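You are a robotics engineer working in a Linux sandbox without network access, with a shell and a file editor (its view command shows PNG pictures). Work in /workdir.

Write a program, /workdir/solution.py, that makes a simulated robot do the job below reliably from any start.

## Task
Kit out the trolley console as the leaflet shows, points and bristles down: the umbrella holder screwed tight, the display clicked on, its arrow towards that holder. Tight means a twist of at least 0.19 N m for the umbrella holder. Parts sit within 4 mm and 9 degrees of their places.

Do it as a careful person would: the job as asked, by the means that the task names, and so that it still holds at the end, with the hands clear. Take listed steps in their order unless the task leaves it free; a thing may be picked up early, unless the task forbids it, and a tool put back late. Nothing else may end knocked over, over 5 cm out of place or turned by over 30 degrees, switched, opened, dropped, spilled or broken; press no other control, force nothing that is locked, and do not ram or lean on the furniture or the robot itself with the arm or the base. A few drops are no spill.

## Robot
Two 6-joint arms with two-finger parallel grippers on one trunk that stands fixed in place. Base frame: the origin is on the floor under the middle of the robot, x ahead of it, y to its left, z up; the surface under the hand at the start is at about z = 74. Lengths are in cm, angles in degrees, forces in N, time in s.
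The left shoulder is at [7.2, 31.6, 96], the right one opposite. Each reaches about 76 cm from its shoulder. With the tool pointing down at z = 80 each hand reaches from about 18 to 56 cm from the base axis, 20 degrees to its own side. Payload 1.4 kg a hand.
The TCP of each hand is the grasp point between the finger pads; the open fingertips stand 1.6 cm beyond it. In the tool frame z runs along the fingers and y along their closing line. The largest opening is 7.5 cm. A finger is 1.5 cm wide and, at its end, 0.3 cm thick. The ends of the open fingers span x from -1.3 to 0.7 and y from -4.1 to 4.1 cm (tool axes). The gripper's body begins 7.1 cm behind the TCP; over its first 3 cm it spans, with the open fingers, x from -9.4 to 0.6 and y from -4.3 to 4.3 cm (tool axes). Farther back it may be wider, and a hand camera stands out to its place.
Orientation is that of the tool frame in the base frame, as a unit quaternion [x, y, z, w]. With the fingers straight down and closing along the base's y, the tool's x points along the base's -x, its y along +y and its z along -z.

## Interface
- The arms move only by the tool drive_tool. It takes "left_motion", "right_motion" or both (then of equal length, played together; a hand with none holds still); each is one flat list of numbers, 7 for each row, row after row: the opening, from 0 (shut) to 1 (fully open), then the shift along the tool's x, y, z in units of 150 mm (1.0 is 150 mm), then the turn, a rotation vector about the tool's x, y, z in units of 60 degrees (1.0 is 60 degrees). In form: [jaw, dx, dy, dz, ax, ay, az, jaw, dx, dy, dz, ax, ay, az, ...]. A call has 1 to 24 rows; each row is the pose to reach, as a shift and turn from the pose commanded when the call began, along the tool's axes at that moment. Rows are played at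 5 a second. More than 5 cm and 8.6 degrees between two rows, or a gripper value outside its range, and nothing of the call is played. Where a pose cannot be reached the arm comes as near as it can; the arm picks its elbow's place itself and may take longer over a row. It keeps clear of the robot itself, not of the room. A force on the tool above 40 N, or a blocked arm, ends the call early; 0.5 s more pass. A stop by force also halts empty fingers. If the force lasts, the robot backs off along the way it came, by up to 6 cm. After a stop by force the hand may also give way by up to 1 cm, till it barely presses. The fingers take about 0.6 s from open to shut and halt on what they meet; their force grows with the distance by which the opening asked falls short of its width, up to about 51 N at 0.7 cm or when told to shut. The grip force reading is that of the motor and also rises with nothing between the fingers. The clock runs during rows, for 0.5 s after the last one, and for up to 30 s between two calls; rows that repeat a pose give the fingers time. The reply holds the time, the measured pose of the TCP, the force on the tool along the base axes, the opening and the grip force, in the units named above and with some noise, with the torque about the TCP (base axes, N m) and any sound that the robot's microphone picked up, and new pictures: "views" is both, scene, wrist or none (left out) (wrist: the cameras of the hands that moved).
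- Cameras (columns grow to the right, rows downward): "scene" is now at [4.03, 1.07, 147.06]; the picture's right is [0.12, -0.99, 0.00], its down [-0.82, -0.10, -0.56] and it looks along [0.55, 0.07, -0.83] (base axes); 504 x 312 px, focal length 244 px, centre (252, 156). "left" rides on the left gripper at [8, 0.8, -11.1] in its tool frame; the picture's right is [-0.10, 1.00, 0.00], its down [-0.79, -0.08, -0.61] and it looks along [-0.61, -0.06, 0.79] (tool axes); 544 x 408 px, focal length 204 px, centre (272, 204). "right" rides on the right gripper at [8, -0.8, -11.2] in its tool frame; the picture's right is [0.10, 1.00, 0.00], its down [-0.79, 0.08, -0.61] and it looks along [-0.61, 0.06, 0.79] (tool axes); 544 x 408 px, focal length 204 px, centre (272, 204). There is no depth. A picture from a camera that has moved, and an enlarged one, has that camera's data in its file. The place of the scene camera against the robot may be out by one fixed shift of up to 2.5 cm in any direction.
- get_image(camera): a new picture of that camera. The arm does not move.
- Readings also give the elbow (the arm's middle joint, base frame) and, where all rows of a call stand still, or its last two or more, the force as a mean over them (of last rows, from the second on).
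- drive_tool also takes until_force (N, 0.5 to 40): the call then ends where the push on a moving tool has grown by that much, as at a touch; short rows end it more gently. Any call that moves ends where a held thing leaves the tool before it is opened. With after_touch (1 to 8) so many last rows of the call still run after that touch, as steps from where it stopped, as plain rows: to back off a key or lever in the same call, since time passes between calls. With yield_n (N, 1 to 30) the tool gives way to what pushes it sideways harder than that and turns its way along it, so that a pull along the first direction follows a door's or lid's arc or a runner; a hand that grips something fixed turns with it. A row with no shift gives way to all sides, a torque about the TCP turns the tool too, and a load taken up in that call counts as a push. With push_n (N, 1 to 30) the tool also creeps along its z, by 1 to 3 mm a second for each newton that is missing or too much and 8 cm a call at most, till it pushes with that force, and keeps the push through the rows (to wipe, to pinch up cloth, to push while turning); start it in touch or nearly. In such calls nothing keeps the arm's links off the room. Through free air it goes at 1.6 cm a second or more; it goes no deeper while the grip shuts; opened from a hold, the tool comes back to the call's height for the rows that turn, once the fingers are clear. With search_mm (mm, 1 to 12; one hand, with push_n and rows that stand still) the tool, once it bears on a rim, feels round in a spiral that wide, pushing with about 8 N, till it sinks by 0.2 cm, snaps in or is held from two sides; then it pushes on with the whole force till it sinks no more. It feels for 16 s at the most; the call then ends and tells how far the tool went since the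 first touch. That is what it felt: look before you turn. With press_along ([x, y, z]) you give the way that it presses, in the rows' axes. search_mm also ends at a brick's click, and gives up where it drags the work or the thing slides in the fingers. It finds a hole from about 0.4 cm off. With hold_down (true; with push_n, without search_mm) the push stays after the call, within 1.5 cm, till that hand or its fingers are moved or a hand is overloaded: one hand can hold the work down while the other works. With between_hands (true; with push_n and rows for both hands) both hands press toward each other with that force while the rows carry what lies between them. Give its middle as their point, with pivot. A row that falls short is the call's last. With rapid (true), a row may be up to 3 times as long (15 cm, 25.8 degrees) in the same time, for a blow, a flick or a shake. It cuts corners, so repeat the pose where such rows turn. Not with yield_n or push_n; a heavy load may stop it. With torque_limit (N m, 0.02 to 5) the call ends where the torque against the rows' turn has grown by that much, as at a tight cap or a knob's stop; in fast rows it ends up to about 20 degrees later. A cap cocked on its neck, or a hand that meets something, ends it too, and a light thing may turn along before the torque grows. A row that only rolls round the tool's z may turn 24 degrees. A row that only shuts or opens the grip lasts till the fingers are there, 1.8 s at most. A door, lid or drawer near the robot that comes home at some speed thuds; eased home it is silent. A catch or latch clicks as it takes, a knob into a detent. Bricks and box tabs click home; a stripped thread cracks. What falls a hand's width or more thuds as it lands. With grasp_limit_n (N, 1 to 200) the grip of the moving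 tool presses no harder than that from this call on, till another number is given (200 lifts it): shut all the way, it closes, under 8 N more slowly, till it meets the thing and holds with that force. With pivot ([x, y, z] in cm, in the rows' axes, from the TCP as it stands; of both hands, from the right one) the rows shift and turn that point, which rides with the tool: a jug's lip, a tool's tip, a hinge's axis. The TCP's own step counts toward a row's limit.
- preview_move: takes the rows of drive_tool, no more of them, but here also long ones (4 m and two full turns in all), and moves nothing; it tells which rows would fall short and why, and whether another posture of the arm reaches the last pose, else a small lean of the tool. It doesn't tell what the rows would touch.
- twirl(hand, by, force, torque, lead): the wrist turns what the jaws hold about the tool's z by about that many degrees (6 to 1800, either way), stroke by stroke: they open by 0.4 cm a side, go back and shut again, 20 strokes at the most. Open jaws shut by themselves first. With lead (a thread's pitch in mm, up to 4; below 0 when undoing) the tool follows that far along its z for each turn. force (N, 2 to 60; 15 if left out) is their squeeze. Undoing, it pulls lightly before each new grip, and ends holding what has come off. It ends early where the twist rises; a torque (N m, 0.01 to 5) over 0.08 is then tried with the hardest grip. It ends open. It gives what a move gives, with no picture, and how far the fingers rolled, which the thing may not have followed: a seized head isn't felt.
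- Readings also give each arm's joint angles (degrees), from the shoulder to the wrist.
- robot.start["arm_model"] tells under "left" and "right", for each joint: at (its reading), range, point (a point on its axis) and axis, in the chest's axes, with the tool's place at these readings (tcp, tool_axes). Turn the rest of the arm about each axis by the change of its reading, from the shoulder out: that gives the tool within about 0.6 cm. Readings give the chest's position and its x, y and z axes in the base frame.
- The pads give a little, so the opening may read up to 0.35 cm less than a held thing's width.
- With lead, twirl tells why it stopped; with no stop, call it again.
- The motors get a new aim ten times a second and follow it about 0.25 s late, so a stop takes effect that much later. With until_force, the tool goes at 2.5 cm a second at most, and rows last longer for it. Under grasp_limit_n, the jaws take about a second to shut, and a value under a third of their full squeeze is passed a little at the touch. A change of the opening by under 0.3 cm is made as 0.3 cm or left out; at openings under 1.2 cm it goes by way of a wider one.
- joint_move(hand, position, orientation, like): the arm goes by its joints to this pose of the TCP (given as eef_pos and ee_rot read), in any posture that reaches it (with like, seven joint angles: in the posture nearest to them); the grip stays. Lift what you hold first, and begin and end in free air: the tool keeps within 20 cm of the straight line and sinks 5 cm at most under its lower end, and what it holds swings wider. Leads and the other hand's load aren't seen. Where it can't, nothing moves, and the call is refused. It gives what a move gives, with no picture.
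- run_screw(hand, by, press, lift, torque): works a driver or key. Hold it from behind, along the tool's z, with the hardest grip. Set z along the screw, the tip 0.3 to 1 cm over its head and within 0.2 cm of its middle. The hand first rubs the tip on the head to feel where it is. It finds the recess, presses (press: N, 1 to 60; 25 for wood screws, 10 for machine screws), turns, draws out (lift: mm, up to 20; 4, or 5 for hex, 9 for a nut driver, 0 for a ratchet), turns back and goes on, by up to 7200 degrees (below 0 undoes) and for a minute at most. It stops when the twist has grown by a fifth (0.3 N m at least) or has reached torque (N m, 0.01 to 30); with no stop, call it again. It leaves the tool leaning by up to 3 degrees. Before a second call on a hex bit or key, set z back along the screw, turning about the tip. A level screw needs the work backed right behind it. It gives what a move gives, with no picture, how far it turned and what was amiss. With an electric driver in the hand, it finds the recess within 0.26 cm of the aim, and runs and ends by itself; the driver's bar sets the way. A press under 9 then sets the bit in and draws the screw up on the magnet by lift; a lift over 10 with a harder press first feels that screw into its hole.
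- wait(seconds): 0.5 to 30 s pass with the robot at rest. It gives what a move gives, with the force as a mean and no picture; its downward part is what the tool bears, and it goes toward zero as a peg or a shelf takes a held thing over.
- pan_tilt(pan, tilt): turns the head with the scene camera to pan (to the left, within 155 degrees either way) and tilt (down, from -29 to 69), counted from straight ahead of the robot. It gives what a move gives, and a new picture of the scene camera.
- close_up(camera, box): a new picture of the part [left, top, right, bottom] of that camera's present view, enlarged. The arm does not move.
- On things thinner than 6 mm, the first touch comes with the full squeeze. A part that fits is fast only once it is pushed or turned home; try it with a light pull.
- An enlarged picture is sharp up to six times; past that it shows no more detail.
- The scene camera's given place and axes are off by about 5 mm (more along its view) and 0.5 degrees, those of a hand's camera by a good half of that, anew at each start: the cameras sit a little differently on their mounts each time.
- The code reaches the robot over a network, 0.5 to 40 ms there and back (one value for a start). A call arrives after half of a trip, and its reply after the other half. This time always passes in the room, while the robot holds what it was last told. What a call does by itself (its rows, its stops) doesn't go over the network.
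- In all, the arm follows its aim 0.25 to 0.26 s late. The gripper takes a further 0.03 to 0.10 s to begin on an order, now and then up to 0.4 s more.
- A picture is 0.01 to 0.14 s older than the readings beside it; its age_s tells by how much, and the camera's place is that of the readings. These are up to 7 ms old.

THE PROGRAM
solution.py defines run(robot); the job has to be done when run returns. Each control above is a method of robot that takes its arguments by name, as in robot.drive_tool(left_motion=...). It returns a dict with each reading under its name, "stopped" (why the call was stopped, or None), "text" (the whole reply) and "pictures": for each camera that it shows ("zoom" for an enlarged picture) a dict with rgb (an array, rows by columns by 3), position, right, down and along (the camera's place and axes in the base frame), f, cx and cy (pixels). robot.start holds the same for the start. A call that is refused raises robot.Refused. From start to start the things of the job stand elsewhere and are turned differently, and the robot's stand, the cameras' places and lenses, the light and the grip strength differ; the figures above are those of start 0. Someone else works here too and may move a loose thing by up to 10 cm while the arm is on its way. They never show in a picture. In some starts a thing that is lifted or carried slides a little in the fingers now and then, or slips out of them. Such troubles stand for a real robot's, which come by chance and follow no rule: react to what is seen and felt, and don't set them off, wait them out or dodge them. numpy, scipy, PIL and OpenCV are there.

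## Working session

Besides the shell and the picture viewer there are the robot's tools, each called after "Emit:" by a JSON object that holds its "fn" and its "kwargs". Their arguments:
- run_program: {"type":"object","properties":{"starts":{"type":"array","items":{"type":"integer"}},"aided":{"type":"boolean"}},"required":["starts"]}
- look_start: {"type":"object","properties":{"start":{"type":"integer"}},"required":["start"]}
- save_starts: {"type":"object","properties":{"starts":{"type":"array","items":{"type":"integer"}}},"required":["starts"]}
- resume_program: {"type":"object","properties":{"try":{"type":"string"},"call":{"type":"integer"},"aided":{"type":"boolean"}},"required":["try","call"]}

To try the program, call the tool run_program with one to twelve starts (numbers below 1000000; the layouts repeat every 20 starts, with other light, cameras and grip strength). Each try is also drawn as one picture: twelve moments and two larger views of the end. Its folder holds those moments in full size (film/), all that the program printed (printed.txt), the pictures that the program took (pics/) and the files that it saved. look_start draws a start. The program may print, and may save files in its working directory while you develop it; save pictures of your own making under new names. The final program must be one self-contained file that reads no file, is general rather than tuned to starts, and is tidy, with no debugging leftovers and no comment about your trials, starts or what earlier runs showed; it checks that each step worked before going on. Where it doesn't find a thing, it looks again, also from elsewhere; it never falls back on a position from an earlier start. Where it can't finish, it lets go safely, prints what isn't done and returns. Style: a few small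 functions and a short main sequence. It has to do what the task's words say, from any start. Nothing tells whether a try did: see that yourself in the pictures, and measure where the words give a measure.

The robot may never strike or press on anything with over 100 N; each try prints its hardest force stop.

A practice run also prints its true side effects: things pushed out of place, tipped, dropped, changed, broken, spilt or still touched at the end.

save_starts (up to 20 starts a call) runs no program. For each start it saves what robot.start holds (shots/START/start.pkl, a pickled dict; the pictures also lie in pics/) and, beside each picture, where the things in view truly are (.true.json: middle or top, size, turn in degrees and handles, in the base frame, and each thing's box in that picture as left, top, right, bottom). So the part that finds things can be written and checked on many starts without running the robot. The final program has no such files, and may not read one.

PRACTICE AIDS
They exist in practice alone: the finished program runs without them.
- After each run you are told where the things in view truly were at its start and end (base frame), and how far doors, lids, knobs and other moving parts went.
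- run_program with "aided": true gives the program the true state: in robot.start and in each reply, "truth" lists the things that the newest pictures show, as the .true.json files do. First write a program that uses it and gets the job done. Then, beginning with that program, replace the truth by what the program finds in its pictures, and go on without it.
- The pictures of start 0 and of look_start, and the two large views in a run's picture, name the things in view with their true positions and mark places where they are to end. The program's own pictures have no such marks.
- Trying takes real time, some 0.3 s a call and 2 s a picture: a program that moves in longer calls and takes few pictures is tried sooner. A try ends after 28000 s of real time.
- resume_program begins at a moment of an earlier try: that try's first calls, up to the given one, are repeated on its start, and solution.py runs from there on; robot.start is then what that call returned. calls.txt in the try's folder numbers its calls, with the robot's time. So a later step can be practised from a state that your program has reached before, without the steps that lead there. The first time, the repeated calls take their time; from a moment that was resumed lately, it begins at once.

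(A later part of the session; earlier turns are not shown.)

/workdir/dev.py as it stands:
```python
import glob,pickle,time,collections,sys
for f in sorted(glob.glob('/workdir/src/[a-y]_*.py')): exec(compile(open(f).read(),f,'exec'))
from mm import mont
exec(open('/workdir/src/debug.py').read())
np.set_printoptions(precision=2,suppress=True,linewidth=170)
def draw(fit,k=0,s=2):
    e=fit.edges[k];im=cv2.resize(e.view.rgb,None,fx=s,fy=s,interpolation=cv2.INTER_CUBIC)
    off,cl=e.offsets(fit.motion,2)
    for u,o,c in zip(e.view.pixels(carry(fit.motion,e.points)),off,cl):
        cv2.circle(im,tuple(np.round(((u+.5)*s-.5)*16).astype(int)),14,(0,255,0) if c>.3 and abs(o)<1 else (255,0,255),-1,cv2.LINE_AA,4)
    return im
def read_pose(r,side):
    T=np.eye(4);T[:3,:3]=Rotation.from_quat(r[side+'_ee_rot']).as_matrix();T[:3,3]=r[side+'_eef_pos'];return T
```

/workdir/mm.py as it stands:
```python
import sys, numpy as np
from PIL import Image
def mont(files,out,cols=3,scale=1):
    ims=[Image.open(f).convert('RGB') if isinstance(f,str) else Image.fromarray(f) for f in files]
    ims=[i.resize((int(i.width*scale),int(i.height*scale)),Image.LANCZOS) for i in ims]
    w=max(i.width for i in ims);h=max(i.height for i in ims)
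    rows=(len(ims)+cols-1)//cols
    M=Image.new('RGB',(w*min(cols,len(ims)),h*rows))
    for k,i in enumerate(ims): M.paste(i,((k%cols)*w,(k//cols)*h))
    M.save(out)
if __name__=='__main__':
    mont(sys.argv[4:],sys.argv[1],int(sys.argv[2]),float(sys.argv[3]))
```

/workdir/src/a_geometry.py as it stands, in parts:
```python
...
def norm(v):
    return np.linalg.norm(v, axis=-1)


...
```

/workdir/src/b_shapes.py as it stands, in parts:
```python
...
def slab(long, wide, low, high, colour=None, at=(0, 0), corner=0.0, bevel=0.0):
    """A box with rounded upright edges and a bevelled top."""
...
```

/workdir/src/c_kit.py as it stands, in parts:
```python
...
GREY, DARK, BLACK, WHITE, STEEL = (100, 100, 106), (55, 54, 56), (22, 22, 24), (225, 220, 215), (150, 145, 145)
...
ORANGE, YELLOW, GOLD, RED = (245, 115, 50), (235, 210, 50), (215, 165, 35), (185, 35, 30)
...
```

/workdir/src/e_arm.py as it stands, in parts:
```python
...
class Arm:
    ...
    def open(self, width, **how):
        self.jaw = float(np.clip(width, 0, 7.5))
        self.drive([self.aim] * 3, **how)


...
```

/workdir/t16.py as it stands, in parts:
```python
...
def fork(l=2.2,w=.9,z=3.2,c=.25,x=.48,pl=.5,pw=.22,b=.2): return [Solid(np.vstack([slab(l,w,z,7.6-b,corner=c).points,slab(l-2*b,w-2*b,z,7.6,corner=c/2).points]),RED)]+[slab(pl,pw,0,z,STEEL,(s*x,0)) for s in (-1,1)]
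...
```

```bash
cd /workdir && N=34 W=150 X="route|\] look| step" ./pt 23 "score card"; ls runs/019_start23/s*.jpg; ./lg 35 | grep -E "console goal|^room|pinch|refind console|=====" | cut -c1-140 | head -20; ./lg 35 | tail -22 | cut -c1-140 | head -8
```

```text
===== score card call 318 clock 458.20
score card heading 0 lean 0 merit -1.00
tow [-12 6 0] 4.92 1.67 -5.37
 [92] waiting groove cleaner .79 75 [-.01 -. -. .25 .02 .01]
 reach [-.09 .23 -.28 -. .61 .34] [-.3 .8 1.6]
 reach [.12 .02 -.06 -.28 .31 .11] [-1. .4 1.9]
 drag [.91 .08 .07 .28 -1.57 -.57] [.61 1.37] [2. -3.7 .6] [-.05 .15 .02] 1.60 None
 drag [1.55 .28 .38 .39 -3.22 -.67] [1.7 4.66] [3.4 -6. -.1] [-.07 .03 .1] 1.60 None
 drag [-.38 .16 .13 .65 .68 -.17] [1.4 4.16] [2.9 -3.5 -.2] [-.09 .05 -.04] 1.60 None
 drag [-.5 .39 .35 .65 .96 .74] [1.31 3.34] [5.1 -3.4 -2.4] [-.1 -.05 .01] 1.60 None
 drag [-.66 .44 .46 1.2 1.18 .49] [1.3 3.3] [7.8 -2.6 -5.1] [-.08 .11 .07] 1.60 None
 drag [-.39 .45 .39 .81 .67 .28] [1.62 3.8] [7.4 .1 -4.5] [-.04 .01 -.01] 1.60 None
 drag [-.15 .38 .37 .64 .35 .06] [2. 4.35] [9.7 -1.9 -2.3] [. .07 .04] 1.60 None
 drag [-. .42 .45 .88 -.03 .22] [2.44 5.25] [8.5 -1.3 -1.4] [.01 .06 .08] 1.60 None
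 drag [.01 .46 .49 1.03 -.16 -.2] [2.9 6.27] [9.1 -1.6 -1.6] [-.01 .09 .13] 1.60 None
 drag [.11 .59 .56 1.38 .1 -.22] [3.44 7.63] [7.8 -.5 1.7] [.03 .16 .02] 1.60 None
 drag [.1 .51 .47 1.13 .06 -.11] [3.91 8.75] [8.3 -1.1 2.] [.09 .13 .09] 1.60 None
 refind console .71 [49.13 -6.31] -93.93
 refind gear block .49 [45.55 -32.47] -96.27
gear block [.69 .33 .33 .32 .31 .27] [.49 .37]
gear block [.69 .33 .33 .32 .31 .27] [.17 .14]
gear block [.69 .33 .33 .32 .31 .27] [.2 .22]
gear block [.69 .33 .33 .32 .31 .27] [.18 .14]
Trouble: the gear block is not to be seen
 TRUTH pitch fork [37.7, -26.2, 78.2] -96.00 3
 TRUTH groove cleaner [37.0, -31.1, 78.9] -91.00 0
 TRUTH laser finder [49.1, -28.8, 81.5] -96.00 0
 TRUTH score card [54.8, -37.1, 79.9] -96.00 3
 refind console .71 [49.13 -6.31] -93.93
 refind gear block .17 [27.5 35.5] 180.00
gear block [.69 .33 .33 .32 .32 .26] [.49 .37]
gear block [.69 .33 .33 .32 .32 .26] [.17 .14]
gear block [.69 .33 .33 .32 .32 .26] [.2 .21]
gear block [.69 .33 .33 .32 .32 .26] [.18 .14]
runs/019_start23/s0094.jpg
runs/019_start23/s0182.jpg
runs/019_start23/s0184.jpg
runs/019_start23/s0186.jpg
runs/019_start23/s0188.jpg
console goal [50.27 .13] -109.36 23.04 [14. 19. 7. 11. 7. 11. 14. 21. 19. 22. 18.]
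room 2.00 .00 13
pinch right 1.10 11 13
 refind console .83 [54.72 .44] -92.49
console goal [50.22 .44] -107.49 5.41 [14. 18. 7. 11. 7. 11. 14. 19. 18. 22. 18.]
room 2.00 .21 4
pinch left 1.10 4 4
 refind console .80 [51.1 .4] -105.36
console goal [51.1 .4] -112.86 1.25 [14. 18. 7. 11. 7. 11. 14. 17. 18. 22. 18.]
room 2.00 .39 2
===== umbrella holder call 73 clock 142.20
 refind console .80 [51.1 .4] -105.36
===== tight call 232 clock 385.20
===== display call 241 clock 399.80
 refind console .78 [51.03 .4] -105.98
===== on clip call 273 clock 427.90
===== orange ball call 288 clock 438.80
 refind console .70 [51.04 .4] -105.97
===== yellow ball call 318 clock 474.50
 refind console .70 [51.04 .4] -105.99
 File "solution.py", line 1355, in run
 try: fn(robot)
 ~~^^^^^^^
 File "solution.py", line 1384, in run
 try: persist(b,put,p)
 ~~~~~~~^^^^^^^^^
 File "solution.py", line 1304, in persist
 return task(bench, *things)
```

```bash
cd /workdir && ls runs/019_start23/pics | awk -F_ '$1>330 && $1<350' | grep png; python3 mm.py pics/a.png 2 1.5 runs/019_start23/s0094.jpg $(ls runs/019_start23/pics/* | awk -F'[/_]' '$5>340 && $5<350' | grep png | head -3)
```

```text
332_left.png
334_left.png
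336_zoom.png
337_zoom.png
339_zoom.png
341_left.png
343_zoom.png
344_zoom.png
346_zoom.png
347_zoom.png
```

View /workdir/pics/a.png

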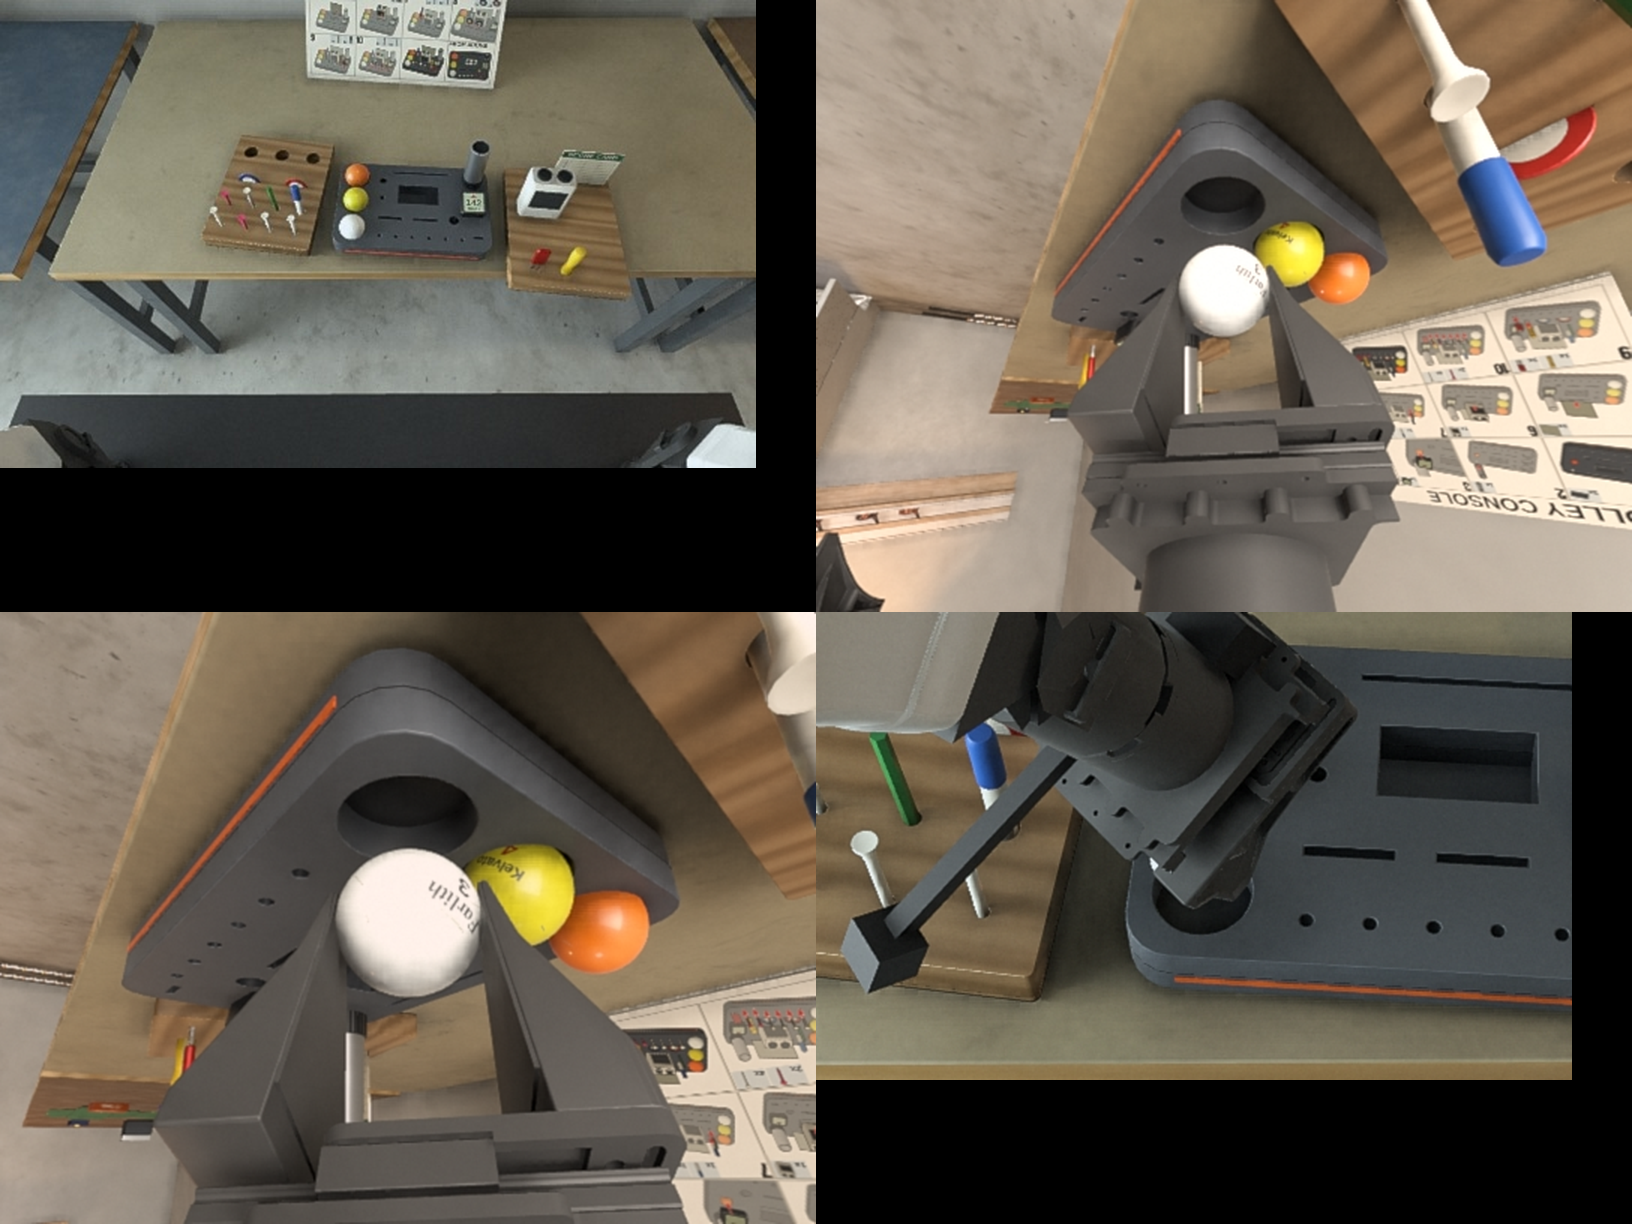

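```bash
cd /workdir && for s in 20 21 23 25 26 31 32 35; do echo "## $s"; ./lg $s 019 | awk '/^=====/{p=$2" "$3" "$4} /FAILED/||(/TEXT/&&!/torque grew|snap|changed by as much/){print p": "substr($0,1,170)}' | head -8; done; ./lg 31 | head -40 | cut -c1-120
```

```text
## 20
blue chip call: FAILED blue chip
pitch fork call: FAILED pitch fork
short tee 1: FAILED short tee 1
short tee 2: FAILED short tee 2
long tee 1:  TEXT 1954 heard: thud, thud
## 21
## 23
score card call: FAILED score card
pitch fork call: FAILED pitch fork
## 25
short tee 1: FAILED short tee 1
short tee 2: FAILED short tee 2
long tee 1:  TEXT 1042 heard: thud
long tee 1: FAILED long tee 1
long tee 1:  TEXT 1344 heard: thud, thud
## 26
## 31
short tee 1: FAILED short tee 1
short tee 1:  TEXT 1126 heard: thud
short tee 2:  TEXT 1127 heard: thud, thud, thud
short tee 2: FAILED short tee 2
## 32
marker pen call: FAILED marker pen
score pencil call: FAILED score pencil
blue chip call: FAILED blue chip
red chip call: FAILED red chip
pitch fork call: FAILED pitch fork
short tee 1: FAILED short tee 1
short tee 2: FAILED short tee 2
long tee 1: FAILED long tee 1
## 35
console [.81 .52 .18 .32 .18 .41] [.87 .4]
gear block [.71 .47 .29 .3 .24 .33] [.74 .38]
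tee block [.76 .44 .29 .29 .39 .17] [.77 .43]
-1.52 .80 [-. .01 . -.02 .17 -.07]
-1.52 .81 [.01 -. -.01 -.06 .06 -.05]
-1.52 .81 [.01 -. -.01 -.06 .03 -.04]
 [1] look .79 1076 [.32 -.4 -.21 .66 -1.33 2.2]
 [2] look .86 812 [-.26 .18 .16 .58 -.48 .14]
 [3] fingers .90 288 [.33 -.17 -.26 -.03 .06 -.1]
 [4] look .87 821 [-.25 -.32 .09 .09 -. .11]
route 1 42.13 [3.5 3.5 3.5 3.5 3.5 3.5 3.5 3.5 3.5 3.5]
 [5] look .80 601 [.34 -.99 .24 1.46 .15 .21]
 [6] look .79 974 [.04 -.13 -.04 -.25 -.22 .13]
 [7] fingers .87 284 [-.24 -.17 -.06 -.04 -.02 .1]
 [8] look .80 963 [-.13 .24 -.05 .01 .02 -.1]
route 1 42.68 [3.5 3.5 3.5 3.5 3.5 3.5 3.5 3.5 3.5 3.5]
console goal [42.57 -.62] -90.34 42.83 [18. 22. 14. 18. 18. 21. 18. 22. 22. 22. 20.]
room .96 .03 22
pinch left 4.60 22 22
route 1 52.77 [3.5 3.5 3.5 3.5 3.5 3.5 3.5 3.5 2.89 2.57]
 [9] look .81 887 [-.01 -.17 -.01 .11 -.1 .05]
 [10] look .75 876 [.08 .02 -.04 .05 -.07 .12]
 reach [-.23 -.03 -.02 .13 .24 -.04] [.5 .2 2.]
 drag [.06 .09 -.01 -.08 .33 3.38] [.25 3.27] [-3.5 1.3 1.7] [-.06 -.01 .48] 4.62 None
 drag [1.27 -.07 -.05 -.39 -1.73 2.18] [.75 5.59] [-4.4 4.5 3.2] [-.08 .04 .86] 4.64 None
 drag [.32 -.02 .02 .3 -1.58 -1.63] [1.14 4.75] [6.3 .7 -4.3] [-.08 -.15 .62] 4.64 None
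 drag [-.19 .15 -.07 .5 .33 -.51] [1.05 4.16] [-5.3 3.2 -3.5] [.23 -.01 .41] 4.62 None
 drag [-.33 .04 -.07 .11 .77 -.27] [.82 3.52] [-5.3 3.7 -.1] [-.26 -.35 .41] 4.62 None
 drag [-.42 .02 -.05 .12 .57 -.28] [.52 3.05] [-3.4 2.2 -3.9] [.01 -.06 .42] 4.62 None
 drag [-.22 .25 .02 .22 .56 -.83] [.61 2.17] [6. -2. -4.6] [.19 -.05 .32] 4.61 None
 drag [-.34 .01 -.06 -.1 .68 .27] [.55 2.32] [-4.4 3.9 -1.1] [-.03 .08 .33] 4.61 None
 drag [-.08 -.18 -.06 -.08 .05 -.02] [.42 2.28] [-4.8 1.3 -3.] [.18 .02 .34] 4.61 None
 drag [-.02 . -.07 .18 -.16 -.36] [.43 2.] [-6.3 .7 -4.7] [.22 -.03 .27] 4.61 None
 drag [-.01 .18 -.08 .26 .14 -.13] [.59 2.01] [-10.5 2. -4.5] [.27 -.13 .22] 4.61 None
 drag [-.22 .06 -.06 .15 .07 -.78] [.68 1.54] [-4.3 .7 -5.6] [.43 -.36 .12] 4.61 None
 drag [.68 .21 .02 . -.98 1.16] [.88 2.52] [10. -2. -2.7] [.1 .1 .31] 4.61 None
 drag [.46 .13 .06 .52 -.87 .25] [1.11 3.33] [11.9 -3.5 -5.6] [-.13 -.05 .41] 4.62 None
 drag [-.32 .18 -.04 .25 .08 -1.15] [1.15 2.8] [1.4 .6 -4.5] [-.02 -.38 .23] 4.61 None
 drag [-.33 -.02 -.03 .1 .57 -.12] [1.04 2.56] [10.8 -1.2 -1.5] [-.11 .45 .13] 4.61 None
 drag [-.44 .07 . .22 1.35 -.7] [1.07 2.41] [9. -1. -2.3] [. .34 .] 4.61 None
```

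```bash
cd /workdir && python3 - <<'E'
import re,glob,numpy as np
for d in sorted(glob.glob('runs/0*')):
    try: L=open(d+'/printed.txt').read().split('\n')
    except: continue
    for l in L:
        m=re.match(r'\s*\[(\d+)\] ([a-z ]+?[ \d]*?) (\d\.\d\d) (\d+) \[(.*)\]',l)
        if m and not m[2].startswith(('look','fingers','seated')):
            x=np.array(m[5].split(),float)
            if len(x)==6 and (np.linalg.norm(x[:3])>.3 or np.linalg.norm(x[3:])>3 or float(m[3])<.5): print(d[5:],m[1],m[2],m[3],x)
E
```

```text
009_start13 222 groove cleaner 0.53 [ 0.23 -0.01  0.1  -0.34 -3.04  0.03]
009_start13 235 groove cleaner 0.48 [ 0.01  0.   -0.   -0.06  0.23  0.01]
009_start13 237 groove cleaner 0.45 [-0.01 -0.    0.01 -0.02  0.24  0.  ]
009_start13 245 pitch fork 0.42 [-0.16 -0.06  0.15 -0.45 -2.27  0.36]
009_start13 248 pitch fork 0.48 [ 0.02  0.02  0.12 -0.41 -2.26  0.14]
009_start13 276 short tee 1 0.49 [-0.   -0.   -0.   -0.01  0.07  0.  ]
009_start13 278 short tee 1 0.49 [ 0.   -0.    0.   -0.03  0.04  0.  ]
009_start13 282 short tee 1 0.39 [ 0.02 -0.01  0.01 -0.01 -0.01 -0.  ]
010_start17 17 umbrella holder 0.50 [ 0.23 -0.04 -0.28  0.47 -1.83 -0.05]
010_start17 20 umbrella holder 0.43 [ 0.04  0.01 -0.05  0.18 -0.35 -0.02]
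010_start17 22 umbrella holder 0.42 [ 0.02  0.01 -0.02  0.04  0.15  0.  ]
010_start17 24 umbrella holder 0.44 [ 0.    0.   -0.01 -0.06 -0.18  0.  ]
010_start17 26 umbrella holder 0.45 [ 0.    0.   -0.01 -0.06 -0.03  0.  ]
010_start17 28 umbrella holder 0.45 [-0.   -0.   -0.01  0.16 -2.08 -0.01]
010_start17 30 umbrella holder 0.43 [-0.01  0.   -0.11 -0.08  0.43 -0.  ]
011_start17 30 umbrella holder 0.67 [ 0.33 -0.02 -0.15 -0.18 -0.2   0.09]
011_start17 40 display 0.14 [-0.31 -0.   -0.12 -0.35 -5.87 -0.01]
015_start17 25 umbrella holder 0.62 [-0.29 -0.17  0.17 -0.6   1.3   0.1 ]
015_start17 27 umbrella holder 0.62 [-0.26 -0.19 -0.08 -1.09  1.25 -0.  ]
015_start17 29 umbrella holder 0.65 [-0.31 -0.08 -0.08 -0.95  1.72 -0.18]
015_start17 31 umbrella holder 0.63 [-0.31 -0.13 -0.05 -0.94  1.91  0.07]
015_start17 33 umbrella holder 0.48 [-0.1  -0.15 -0.02 -0.38  0.46 -0.05]
015_start17 35 umbrella holder 0.48 [-0.23 -0.17  0.25  0.1   1.35  0.02]
019_start20 414 waiting pitch fork 0.23 [-0.    0.01  0.   -0.56 -0.18 -0.08]
019_start20 416 waiting pitch fork 0.25 [-0.    0.01  0.   -0.64 -0.06 -0.04]
019_start20 418 waiting pitch fork 0.21 [ 0.    0.01  0.   -0.4   0.02 -0.06]
019_start20 420 waiting pitch fork 0.29 [-0.    0.01 -0.   -0.82 -0.08 -0.06]
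019_start20 687 long tee 3 0.42 [-0.02  0.04 -0.   -0.29  0.05  0.07]
019_start21 187 waiting pitch fork 0.36 [-0.    0.01 -0.   -0.94 -0.02 -0.02]
019_start23 182 waiting pitch fork 0.14 [-0.    0.01  0.   -0.24 -0.1  -0.01]
019_start23 184 waiting pitch fork 0.15 [-0.    0.    0.   -0.18 -0.02  0.  ]
019_start23 186 waiting pitch fork 0.15 [-0.    0.01  0.   -0.27 -0.03 -0.01]
019_start23 188 waiting pitch fork 0.14 [-0.    0.01  0.   -0.25 -0.01  0.  ]
019_start25 48 orange ball 0.48 [-0.08 -0.08  0.19 -0.06 -0.66  0.01]
019_start25 51 orange ball 0.76 [-0.08 -0.24 -0.25  0.28 -0.42 -0.07]
019_start25 223 short tee 1 0.18 [-0.    0.02 -0.   -0.09 -0.05  0.01]
019_start25 226 short tee 1 0.12 [ 0.04  0.05 -0.02 -0.37  1.44  0.02]
019_start25 229 short tee 1 0.17 [-0.01  0.   -0.    0.21 -0.16 -0.02]
019_start25 232 short tee 1 0.18 [-0.   -0.03 -0.    0.09 -0.   -0.  ]
019_start25 237 short tee 2 0.46 [ 0.01 -0.05  0.01  0.39  1.51 -0.04]
019_start25 240 short tee 2 0.41 [-0.02 -0.    0.01 -0.29 -0.46  0.07]
019_start25 242 short tee 2 0.41 [-0.01 -0.    0.01 -0.1  -0.34  0.02]
019_start25 244 short tee 2 0.45 [ 0.   -0.02  0.   -0.18 -0.04  0.02]
019_start25 246 short tee 2 0.41 [ 0.01 -0.01  0.   -0.17  0.05  0.01]
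019_start25 248 short tee 2 0.41 [ 0.   -0.01 -0.   -0.12  0.01  0.  ]
019_start25 250 short tee 2 0.47 [-0.   -0.01  0.01 -0.14 -0.14  0.01]
019_start25 350 long tee 1 0.42 [ 0.02 -0.06 -0.01  0.45  0.15 -0.2 ]
019_start26 171 groove cleaner 0.78 [ 0.19 -0.04 -0.26 -0.47 -2.17  0.11]
019_start26 177 waiting pitch fork 0.40 [ 0.    0.02  0.   -0.83  0.08 -0.1 ]
019_start31 57 display 0.65 [-0.06  0.04  0.42  0.16 -2.81 -0.34]
019_start31 138 laser finder 0.75 [-0.11 -0.01  0.42 -0.19  2.03  0.5 ]
019_start31 212 groove cleaner 0.79 [-0.01  0.15  0.29  0.81 -1.87 -0.11]
019_start31 229 pitch fork 0.68 [-0.31 -0.   -0.28 -0.02  0.91  0.09]
019_start31 245 short tee 1 0.49 [-0.    0.01  0.01  0.01 -0.   -0.01]
019_start31 353 short tee 2 0.02 [-0.   -0.    0.    0.   -0.01  0.  ]
019_start31 356 short tee 2 0.02 [ 0.   -0.   -0.   -0.01  0.    0.  ]
019_start31 359 short tee 2 0.02 [ 0.   -0.   -0.    0.    0.01 -0.  ]
019_start31 362 short tee 2 0.02 [ 0.    0.    0.   -0.01  0.   -0.  ]
019_start32 597 waiting pitch fork 0.21 [-0.   -0.    0.    0.14 -0.01 -0.02]
019_start32 599 waiting pitch fork 0.18 [-0.   -0.01 -0.    0.23 -0.15 -0.02]
019_start32 601 waiting pitch fork 0.18 [-0.   -0.01  0.    0.4  -0.11 -0.01]
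019_start32 603 waiting pitch fork 0.18 [-0.   -0.01 -0.    0.35 -0.06 -0.02]
019_start32 611 short tee 1 0.36 [ 0.    0.01 -0.01 -0.62  0.18  0.35]
019_start32 613 short tee 1 0.40 [ 0.01 -0.01 -0.   -0.39  0.15  0.23]
019_start32 615 short tee 1 0.45 [ 0.08 -0.04 -0.1  -0.31 -0.03  0.11]
019_start35 85 yellow ball 0.90 [-0.09 -0.09 -0.29 -0.01  0.51 -0.06]
```

```bash
cd /workdir && ./lg 31 | grep -v drag | sed -n 23,50p | cut -c1-120; python3 mm.py pics/a.png 2 0.8 runs/019_start23/f0182_0.jpg runs/019_start31/f0229_0.jpg runs/019_start31/f0229_1.jpg runs/019_start26/f0177_0.jpg; cat t16.py refine.py kept.py
```

```text
 reach [-.23 -.03 -.02 .13 .24 -.04] [.5 .2 2.]
route 1 77.17 [1.63 2.35 3.5 3.5 3.5 3.5 3.5 3.5 3.5 3.5]
 refind console .84 [42.62 -.01] -90.35
 refind gear block .74 [64.51 -20.11] -85.14
 refind tee block .78 [52.35 40.32] -84.17
console goal [42.62 2.99] -90.35 6.47 [14. 22. 11. 14. 18. 22. 22. 22. 22. 22. 22.]
room 1.00 -1.31 3
pinch left 4.60 3 3
route 1 70.77 [3.5 3.5 3.5 3.5 3.5 3.5 3.5 3.5 3. 2.57]
 [11] look .39 947 [-.27 -.11 -.12 .26 -.39 .49]
Trouble: things are not where they were
 TRUTH trolley console [42.7, 9.1, 76.4] -91.00 0
route 1 69.49 [3.5 3.5 3.5 3.5 3.5 3.5 3.5 3.5 3.5 3.5]
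route 1 4.02 [3.5 3.5 3.5 3.5 3.5 3.5 3.5 3.5 3.5 3.5]
 refind console .21 [42.62 -.01] -90.35
console [.78 .45 .33 .27 .35 .16] [.83 .35]
 refind gear block .74 [64.51 -20.11] -85.11
 refind tee block .78 [52.35 40.32] -84.17
console goal [42.83 -.61] -90.45 20.29 [17. 22. 13. 18. 18. 20. 18. 22. 22. 22. 18.]
room .85 -1.12 8
pinch left 4.60 8 8
route 1 59.07 [3.5 3.5 3.5 3.5 3.5 3.5 3.5 3.5 2.9 2.57]
 [12] look .87 747 [-.26 -.17 .03 .2 -.26 .33]
 [13] look .87 701 [-.04 -.06 -. .04 -.07 .01]
 reach [.06 .05 -.23 -.44 .21 .04] [.4 -.4 1.6]
route 1 76.66 [1.75 2.45 3.5 3.5 3.5 3.5 3.5 3.5 3.5 3.5]
 refind console .84 [43.03 -.41] -91.27
 refind gear block .74 [64.51 -20.12] -85.15
from kept import *
def tee(long,colour,r0=.04,r=.22,z1=.85,z2=.9,z3=.45,r3=.36,z4=.1,R=.55):
    return [turned([(r0,0),(r,z1),(r,long-z2)],colour),turned([(r,long-z2),(r3,long-z3)],colour),turned([(r3,long-z3),(R,long-z4),(R,long)],colour)]
def pen(r0=.35,z0=.4,r=.56,zc=6.2,R=.66,zt=9.3,rt=.55): return [turned([(r0,0),(r,z0),(r,zc)],WHITE),turned([(R,zc),(R,zt),(rt,9.6)],BLUE)]
def pencil(r0=.03,z0=1.3,r=.35): return [turned([(r0,0),(r,z0)],(215,175,125)),rod(2*r,z0,8.9,GREEN)]
def cleaner(r0=.68,z0=1,r1=.75,z1=3.4,r2=.64,z2=5.2,r3=.88,z3=8,r4=.72): return [rod(2*r0,0,z0,WHITE),turned([(r1,z0),(r1,z1),(r2,z2)],GOLD),turned([(r2,z2),(r3,z3),(r4,9.1)],GOLD)]
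def fork(l=2.2,w=.9,z=3.2,c=.25,x=.48,pl=.5,pw=.22,b=.2): return [Solid(np.vstack([slab(l,w,z,7.6-b,corner=c).points,slab(l-2*b,w-2*b,z,7.6,corner=c/2).points]),RED)]+[slab(pl,pw,0,z,STEEL,(s*x,0)) for s in (-1,1)]
def finder(l=7.2,w=3.8,z=9.8,c=.7,b=.3,x=1.6,d=2.4,pl=5.2,p0=3,p1=7.8): return [Solid(np.vstack([slab(l,w,0,z-b,corner=c).points,slab(l-2*b,w-2*b,0,z,corner=c-b/2).points]),WHITE),slab(pl,.1,p0,p1,BLACK,(0,-1.89))]+[rod(d,z,10.2,BLACK,(s*x,0)) for s in (-1,1)]
def card(l=10,w=.18,g0=9,g1=10.8,gl=9.9): return [slab(l,w,0,11,WHITE),slab(gl,.02,g0,g1,GREEN,(0,-w/2))]
def chip(colour,d=4,t=.33,i=2.4): return [disc(d,t,2,colour),disc(i,t+.02,2,WHITE)]
def holder(D=3.8,z1=1.6,d=3.38,i=2.95,b=.1): return [rod(D,0,z1,(40,40,42),sides=36),turned([(d/2,z1),(d/2,9.5-b),(d/2-b,9.5)],STEEL,sides=36),rod(i,9.5,9.505,BLACK,sides=36)]
def display(w=4.4,c=.7,b=.2,s=3.4,ax=.45,a0=.75,a1=1.5): return [Solid(np.vstack([slab(w,w,0,1.67-b,corner=c).points,slab(w-2*b,w-2*b,0,1.67,corner=c-b/2).points]),BLACK),slab(s,s,1.67,1.7,SCREEN),Solid([(x,y,z) for x,y in ((-ax,a0),(ax,a0),(0,a1)) for z in (1.7,1.705)],RED)]
if __name__=='__main__':
  K=load(*sys.argv[1].split(','));ims=[]
  for n in sys.argv[2:]:
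    fn=globals()[n];obs=[]
    for k in K:
        w=k['name'].split()
        if n in w:
            arg=((7.,WHITE) if 'long' in w else (5.4,PINK)) if n=='tee' else ((BLUE if 'blue' in w else RED),) if n=='chip' else ()
            obs.append(dict(views=views(k),pose=k['pose'],others=others(k),frame=inv(k['pose'])@k['frame'],doubt=spread(.3,2),arg=arg))
    obs=obs[::max(1,len(obs)//14)]
    print(n,end=' ');refine(fn,defaults(fn),obs,reaches=(10,8,6,5,4,3,3,2,2,2),prior=.2)
    ims+=[draw(obs[1]['fit'],0)[200:,350:750],draw(obs[1]['fit'],-1)[:616,330:680]]
  mont([np.hstack(ims[i:i+2]) for i in range(0,len(ims),2)],'pics/a.png',3,.8)
from dev import *
def sd(view,T,solids,idx,u):
    out=np.zeros(len(u))
    for k in set(idx):
        h=ConvexHull(view.pixels(carry(T,solids[k].points)),qhull_options='QJ').equations
        out[idx==k]=(u[idx==k]@h[:,:2].T+h[:,2]).max(1)
    return out
def refine(shape,p0,obs,reaches=(6,4,3,2,2),prior=.3):
    """obs: dicts views, pose, others, doubt, frame(optional, local), arg"""
    names=list(p0);p=np.array([p0[n] for n in names],float);start=p.copy()
    mk=lambda p,a: shape(*a,**dict(zip(names,p)))
    for it,reach in enumerate(reaches):
        N=np.eye(len(p))/prior**2;g=-(p-start)/prior**2;seen=[];cache={}
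        for o in obs:
            a=o.get('arg',())
            if a not in cache: cache[a]=(mk(p,a),[mk(p+.01*e,a) for e in np.eye(len(p))])
            S,Sd=cache[a]
            frame=o['pose']@o.get('frame',np.eye(4))
            if it==0 or 'fit' not in o: f=o['fit']=Fit(o['views'],[Thing('x',S,o['pose'])],o['others'],frame,o['doubt'])
            else:
                f=o['fit'];f.edges=f.edges_at(o['views'],[Thing('x',S,o['pose'])],o['others'],3.)
                if f.edges: f.x,f.seen,f.doubt=f.settle(f.x,3)
            seen.append(f.seen)
            if not f.edges: continue
            T=f.motion@o['pose'];ids=[id(s) for s in S];A=[];B=[];r=[];w=[]
            for e in f.edges:
                off,cl=e.offsets(f.motion,reach);u=e.view.pixels(carry(f.motion,e.points));idx=np.array([ids.index(i) for i in e.solid])
                d0=sd(e.view,T,S,idx,u)
                A.append(np.stack([-(sd(e.view,T,s,idx,u)-d0)/.01 for s in Sd],1));B.append(e.leverage(f.motion,f.frame@step(f.x)));r.append(off);w.append(cl/(1+(off/(reach/2))**2)**2/8)
            A,B,r,w=map(np.concatenate,(A,B,r,w))
            BB=inv(B.T*w@B+f.trust);AB=A.T*w@B
            N+=A.T*w@A-AB@BB@AB.T;g+=A.T*w@r-AB@BB@(B.T*w@r-f.trust@f.x)
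        if it<len(reaches)-1: p=p+1.2*np.linalg.solve(N,g)
        print(round(np.mean(seen),3),end=' ')
    print(', '.join(f'{n}={v:.3f}' for n,v in zip(names,p)));print('sd',np.sqrt(np.diag(inv(N))))
    return dict(zip(names,p))
from refine import *
import inspect
defaults=lambda fn:{k:v.default for k,v in inspect.signature(fn).parameters.items() if v.default is not inspect._empty}
PARTS={p.name:p for p in make_parts(None,None)}
SOL={n:p.solids for n,p in PARTS.items()};SOL.update({'console':console_solids(),'gear block':block_solids(),'tee block':block_solids()})
def load(*dirs):
    return [dict(k,d=d) for d in dirs for k in pickle.load(open(d+'/kept.pkl','rb'))]
def views(k): return [View(dict(rgb=cv2.imdecode(j,1),f=f,cx=c[0]+.5,cy=c[1]+.5),C) for j,f,c,C in k['views']]
def others(k): return [Thing(n,gripper_solids(round(2*y+.05,1)) if n=='hand' else [rod(8,-3,z,sides=8)] if n=='limb' else SOL[n],T) for n,T,y,z in k['others']]
def side(k,v,s=50,w=3,h=11,flat=False):
    T=k['pose'];e=(inv(T)@v.camera)[:3,3]
    if not flat: T=T@pose(yaw=np.degrees(np.arctan2(e[1],e[0]))+90)
    X,Z=np.meshgrid((np.arange(w*s)+.5)/s-w/2,h-1-(np.arange(h*s)+.5)/s)
    u=v.pixels(carry(T,np.stack([X,0*X,Z],-1))).astype('f');im=cv2.remap(v.rgb,u,None,cv2.INTER_CUBIC)
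    for z in range(h): cv2.line(im,(0,(h-1-z)*s),(w*s,(h-1-z)*s),(0,160,0) if z%5 else (255,255,0))
    return im
```

View /workdir/pics/a.png

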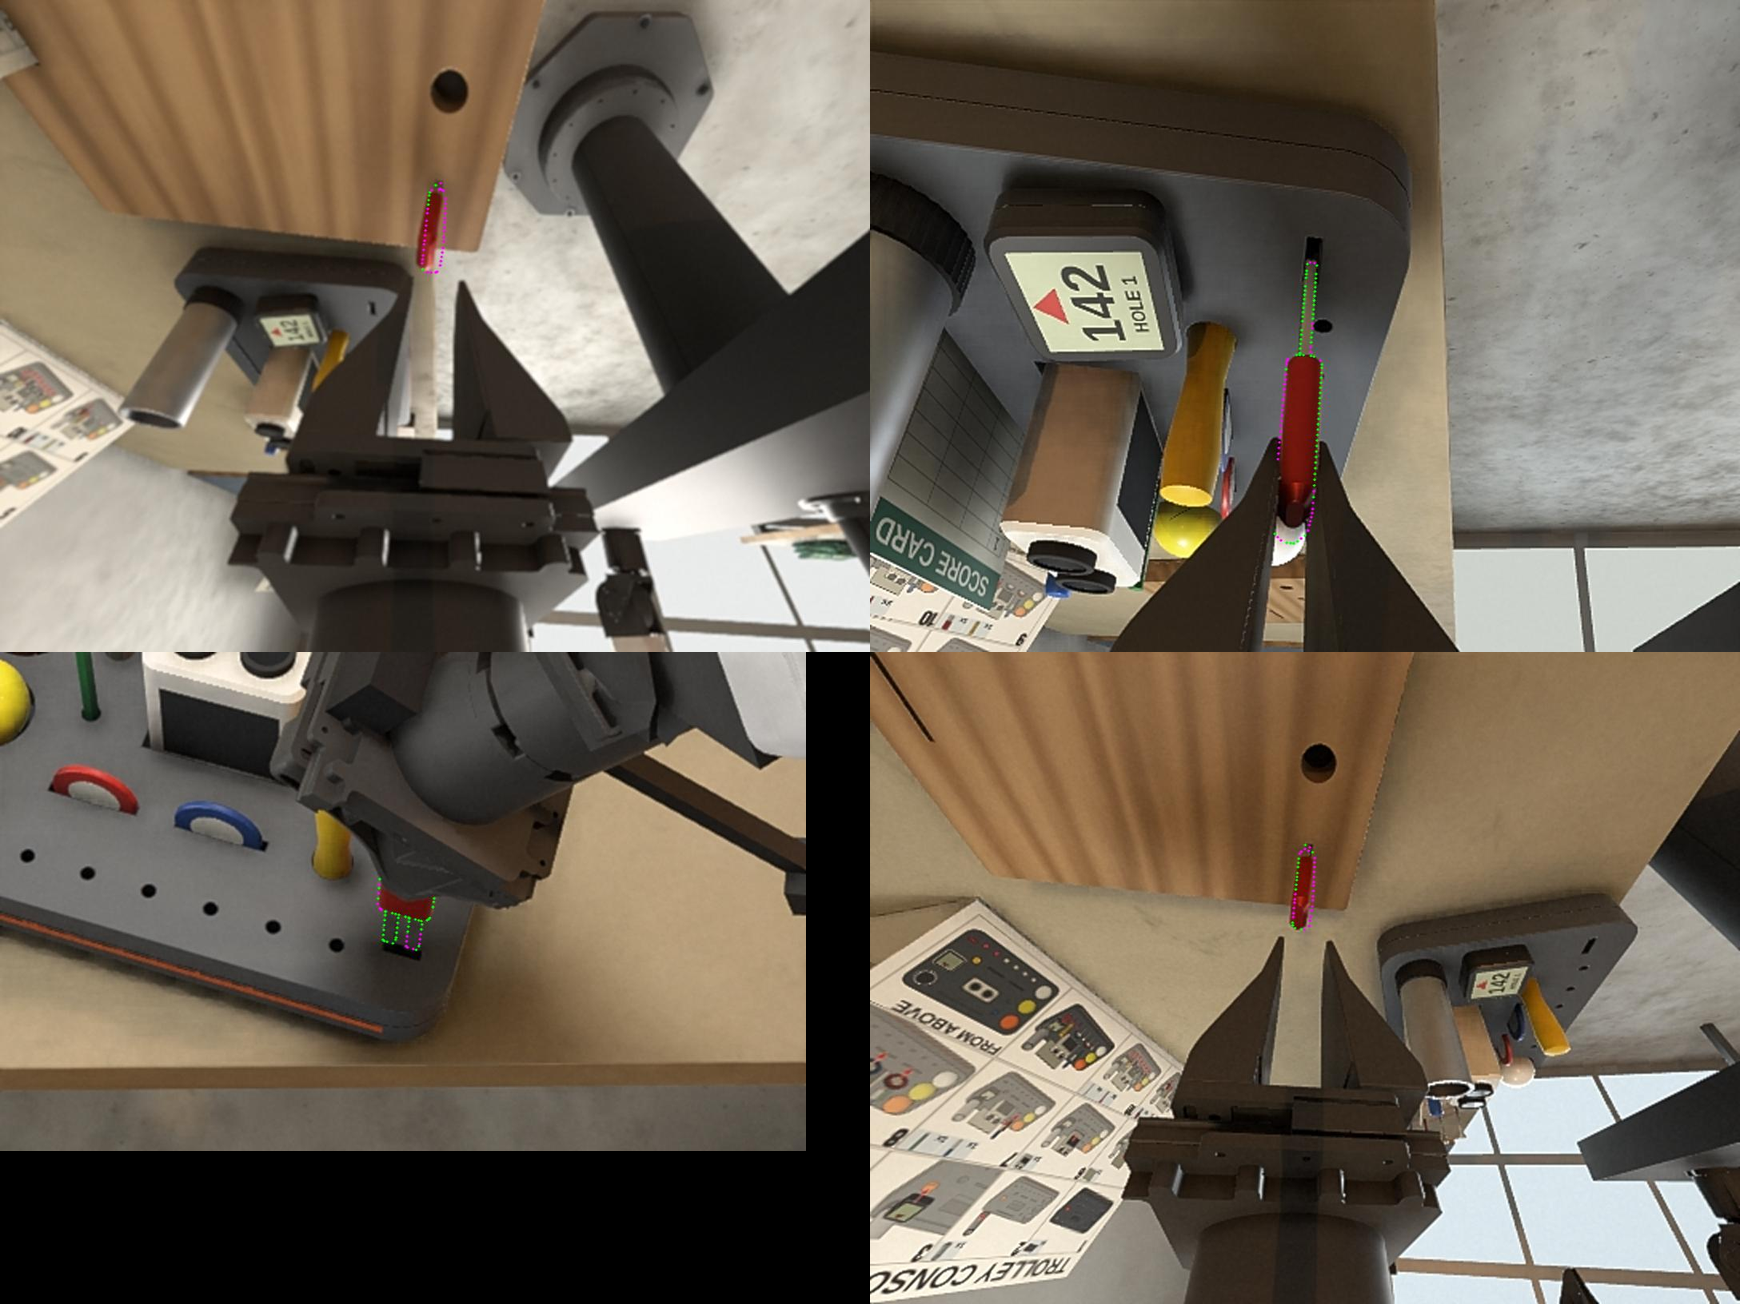

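```bash
cd /workdir && python3 - <<'E'
import re
s=open('t16.py').read()
s=re.sub(r"def fork\(.*\n","def fork(l=2.2,w=.9,z=3.3,c=.35,x=.5,pl=.5,pw=.26,b=.28): return [slab(l,w,z,7.6,RED,corner=c,bevel=b)]+[slab(pl,pw,0,z,STEEL,(s*x,0)) for s in (-1,1)]\n",s)
open('t16.py','w').write(s)
E
timeout 550 python3 t16.py runs/019_start21,runs/019_start25,runs/019_start26,runs/019_start31 fork display; cat t21.py dev.py
```

```text
fork 0.594 0.745 0.788 0.793 0.797 0.797 0.794 0.795 0.795 0.794 l=2.137, w=0.815, z=3.614, c=0.347, x=0.509, pl=0.517, pw=0.264, b=0.427
sd [0.04 0.01 0.04 0.05 0.02 0.03 0.02 0.04]
display 0.642 0.723 0.73 0.728 0.728 0.726 0.726 0.726 0.724 0.727 w=4.337, c=0.747, b=0.094, s=3.328, ax=0.673, a0=0.794, a1=1.526
sd [0.02 0.05 0.02 0.01 0.05 0.02 0.05]
from dev import *
import dev,os
from t12 import L,EDGE
class R: start=pickle.load(open('shots/0/start.pkl','rb'))
dev.say=lambda *a:0
def bench(s):
    b=Bench(R)
    for x,T in zip(b.bases,L[s]): x.pose=T
    p=dict(pickle.load(open(f'shots/{s}/start.pkl','rb'))['pictures']['scene']);b.overview=View(p,shifted(given_pose(p),[.2,-.4,-1.6]))
    b.mark_bounds();b.table_edge=EDGE[s];return b
def lean(g): return np.degrees(np.arccos(np.clip(-g[2,2],-1,1)))
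if __name__=='__main__':
  G=pickle.load(open('goals.pkl','rb')) if os.path.exists('goals.pkl') else {}
  print(' '*31,' '.join(p.name.split()[-1 if p.name[-1]>'9' else 0][:3] for p in make_parts(0,0)))
  for s in range(20):
    b=bench(s)
    if s not in G: G[s]=console_path(b)[-1]
    b.console.pose=G[s];o=[];e=[]
    for p in b.parts:
        g=choose_grip(b,b.arm_for(p),p)
        if g is None and p in (b.card,b.finder):
            dev.say=lambda *a:e.extend(np.round(np.r_[a[1:]],1));b.gear_block.pose=towing_path(b)[-1];dev.say=lambda *a:0;g=choose_grip(b,b.arm_for(p),p)
        v=g is not None
        t=merit(b,b.arm_for(p),p.pose@grips(p),p.width+1.0,[p]).max()
        o.append(f'{lean(g):3.0f}' if v>0 else '  T' if t<0 else '  X');p.parent,p.local=b.console,p.place
    print(f'{s:2d}',*[f'{T[0,3]:3.0f}{T[1,3]:4.0f}{yaw_of(T):5.0f} ' for T in (G[s],b.gear_block.pose)],'',*o,*e)
  pickle.dump(G,open('goals.pkl','wb'))
import glob,pickle,time,collections,sys
for f in sorted(glob.glob('/workdir/src/[a-y]_*.py')): exec(compile(open(f).read(),f,'exec'))
from mm import mont
exec(open('/workdir/src/debug.py').read())
np.set_printoptions(precision=2,suppress=True,linewidth=170)
def draw(fit,k=0,s=2):
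    e=fit.edges[k];im=cv2.resize(e.view.rgb,None,fx=s,fy=s,interpolation=cv2.INTER_CUBIC)
    off,cl=e.offsets(fit.motion,2)
    for u,o,c in zip(e.view.pixels(carry(fit.motion,e.points)),off,cl):
        cv2.circle(im,tuple(np.round(((u+.5)*s-.5)*16).astype(int)),14,(0,255,0) if c>.3 and abs(o)<1 else (255,0,255),-1,cv2.LINE_AA,4)
    return im
def read_pose(r,side):
    T=np.eye(4);T[:3,:3]=Rotation.from_quat(r[side+'_ee_rot']).as_matrix();T[:3,3]=r[side+'_eef_pos'];return T
```

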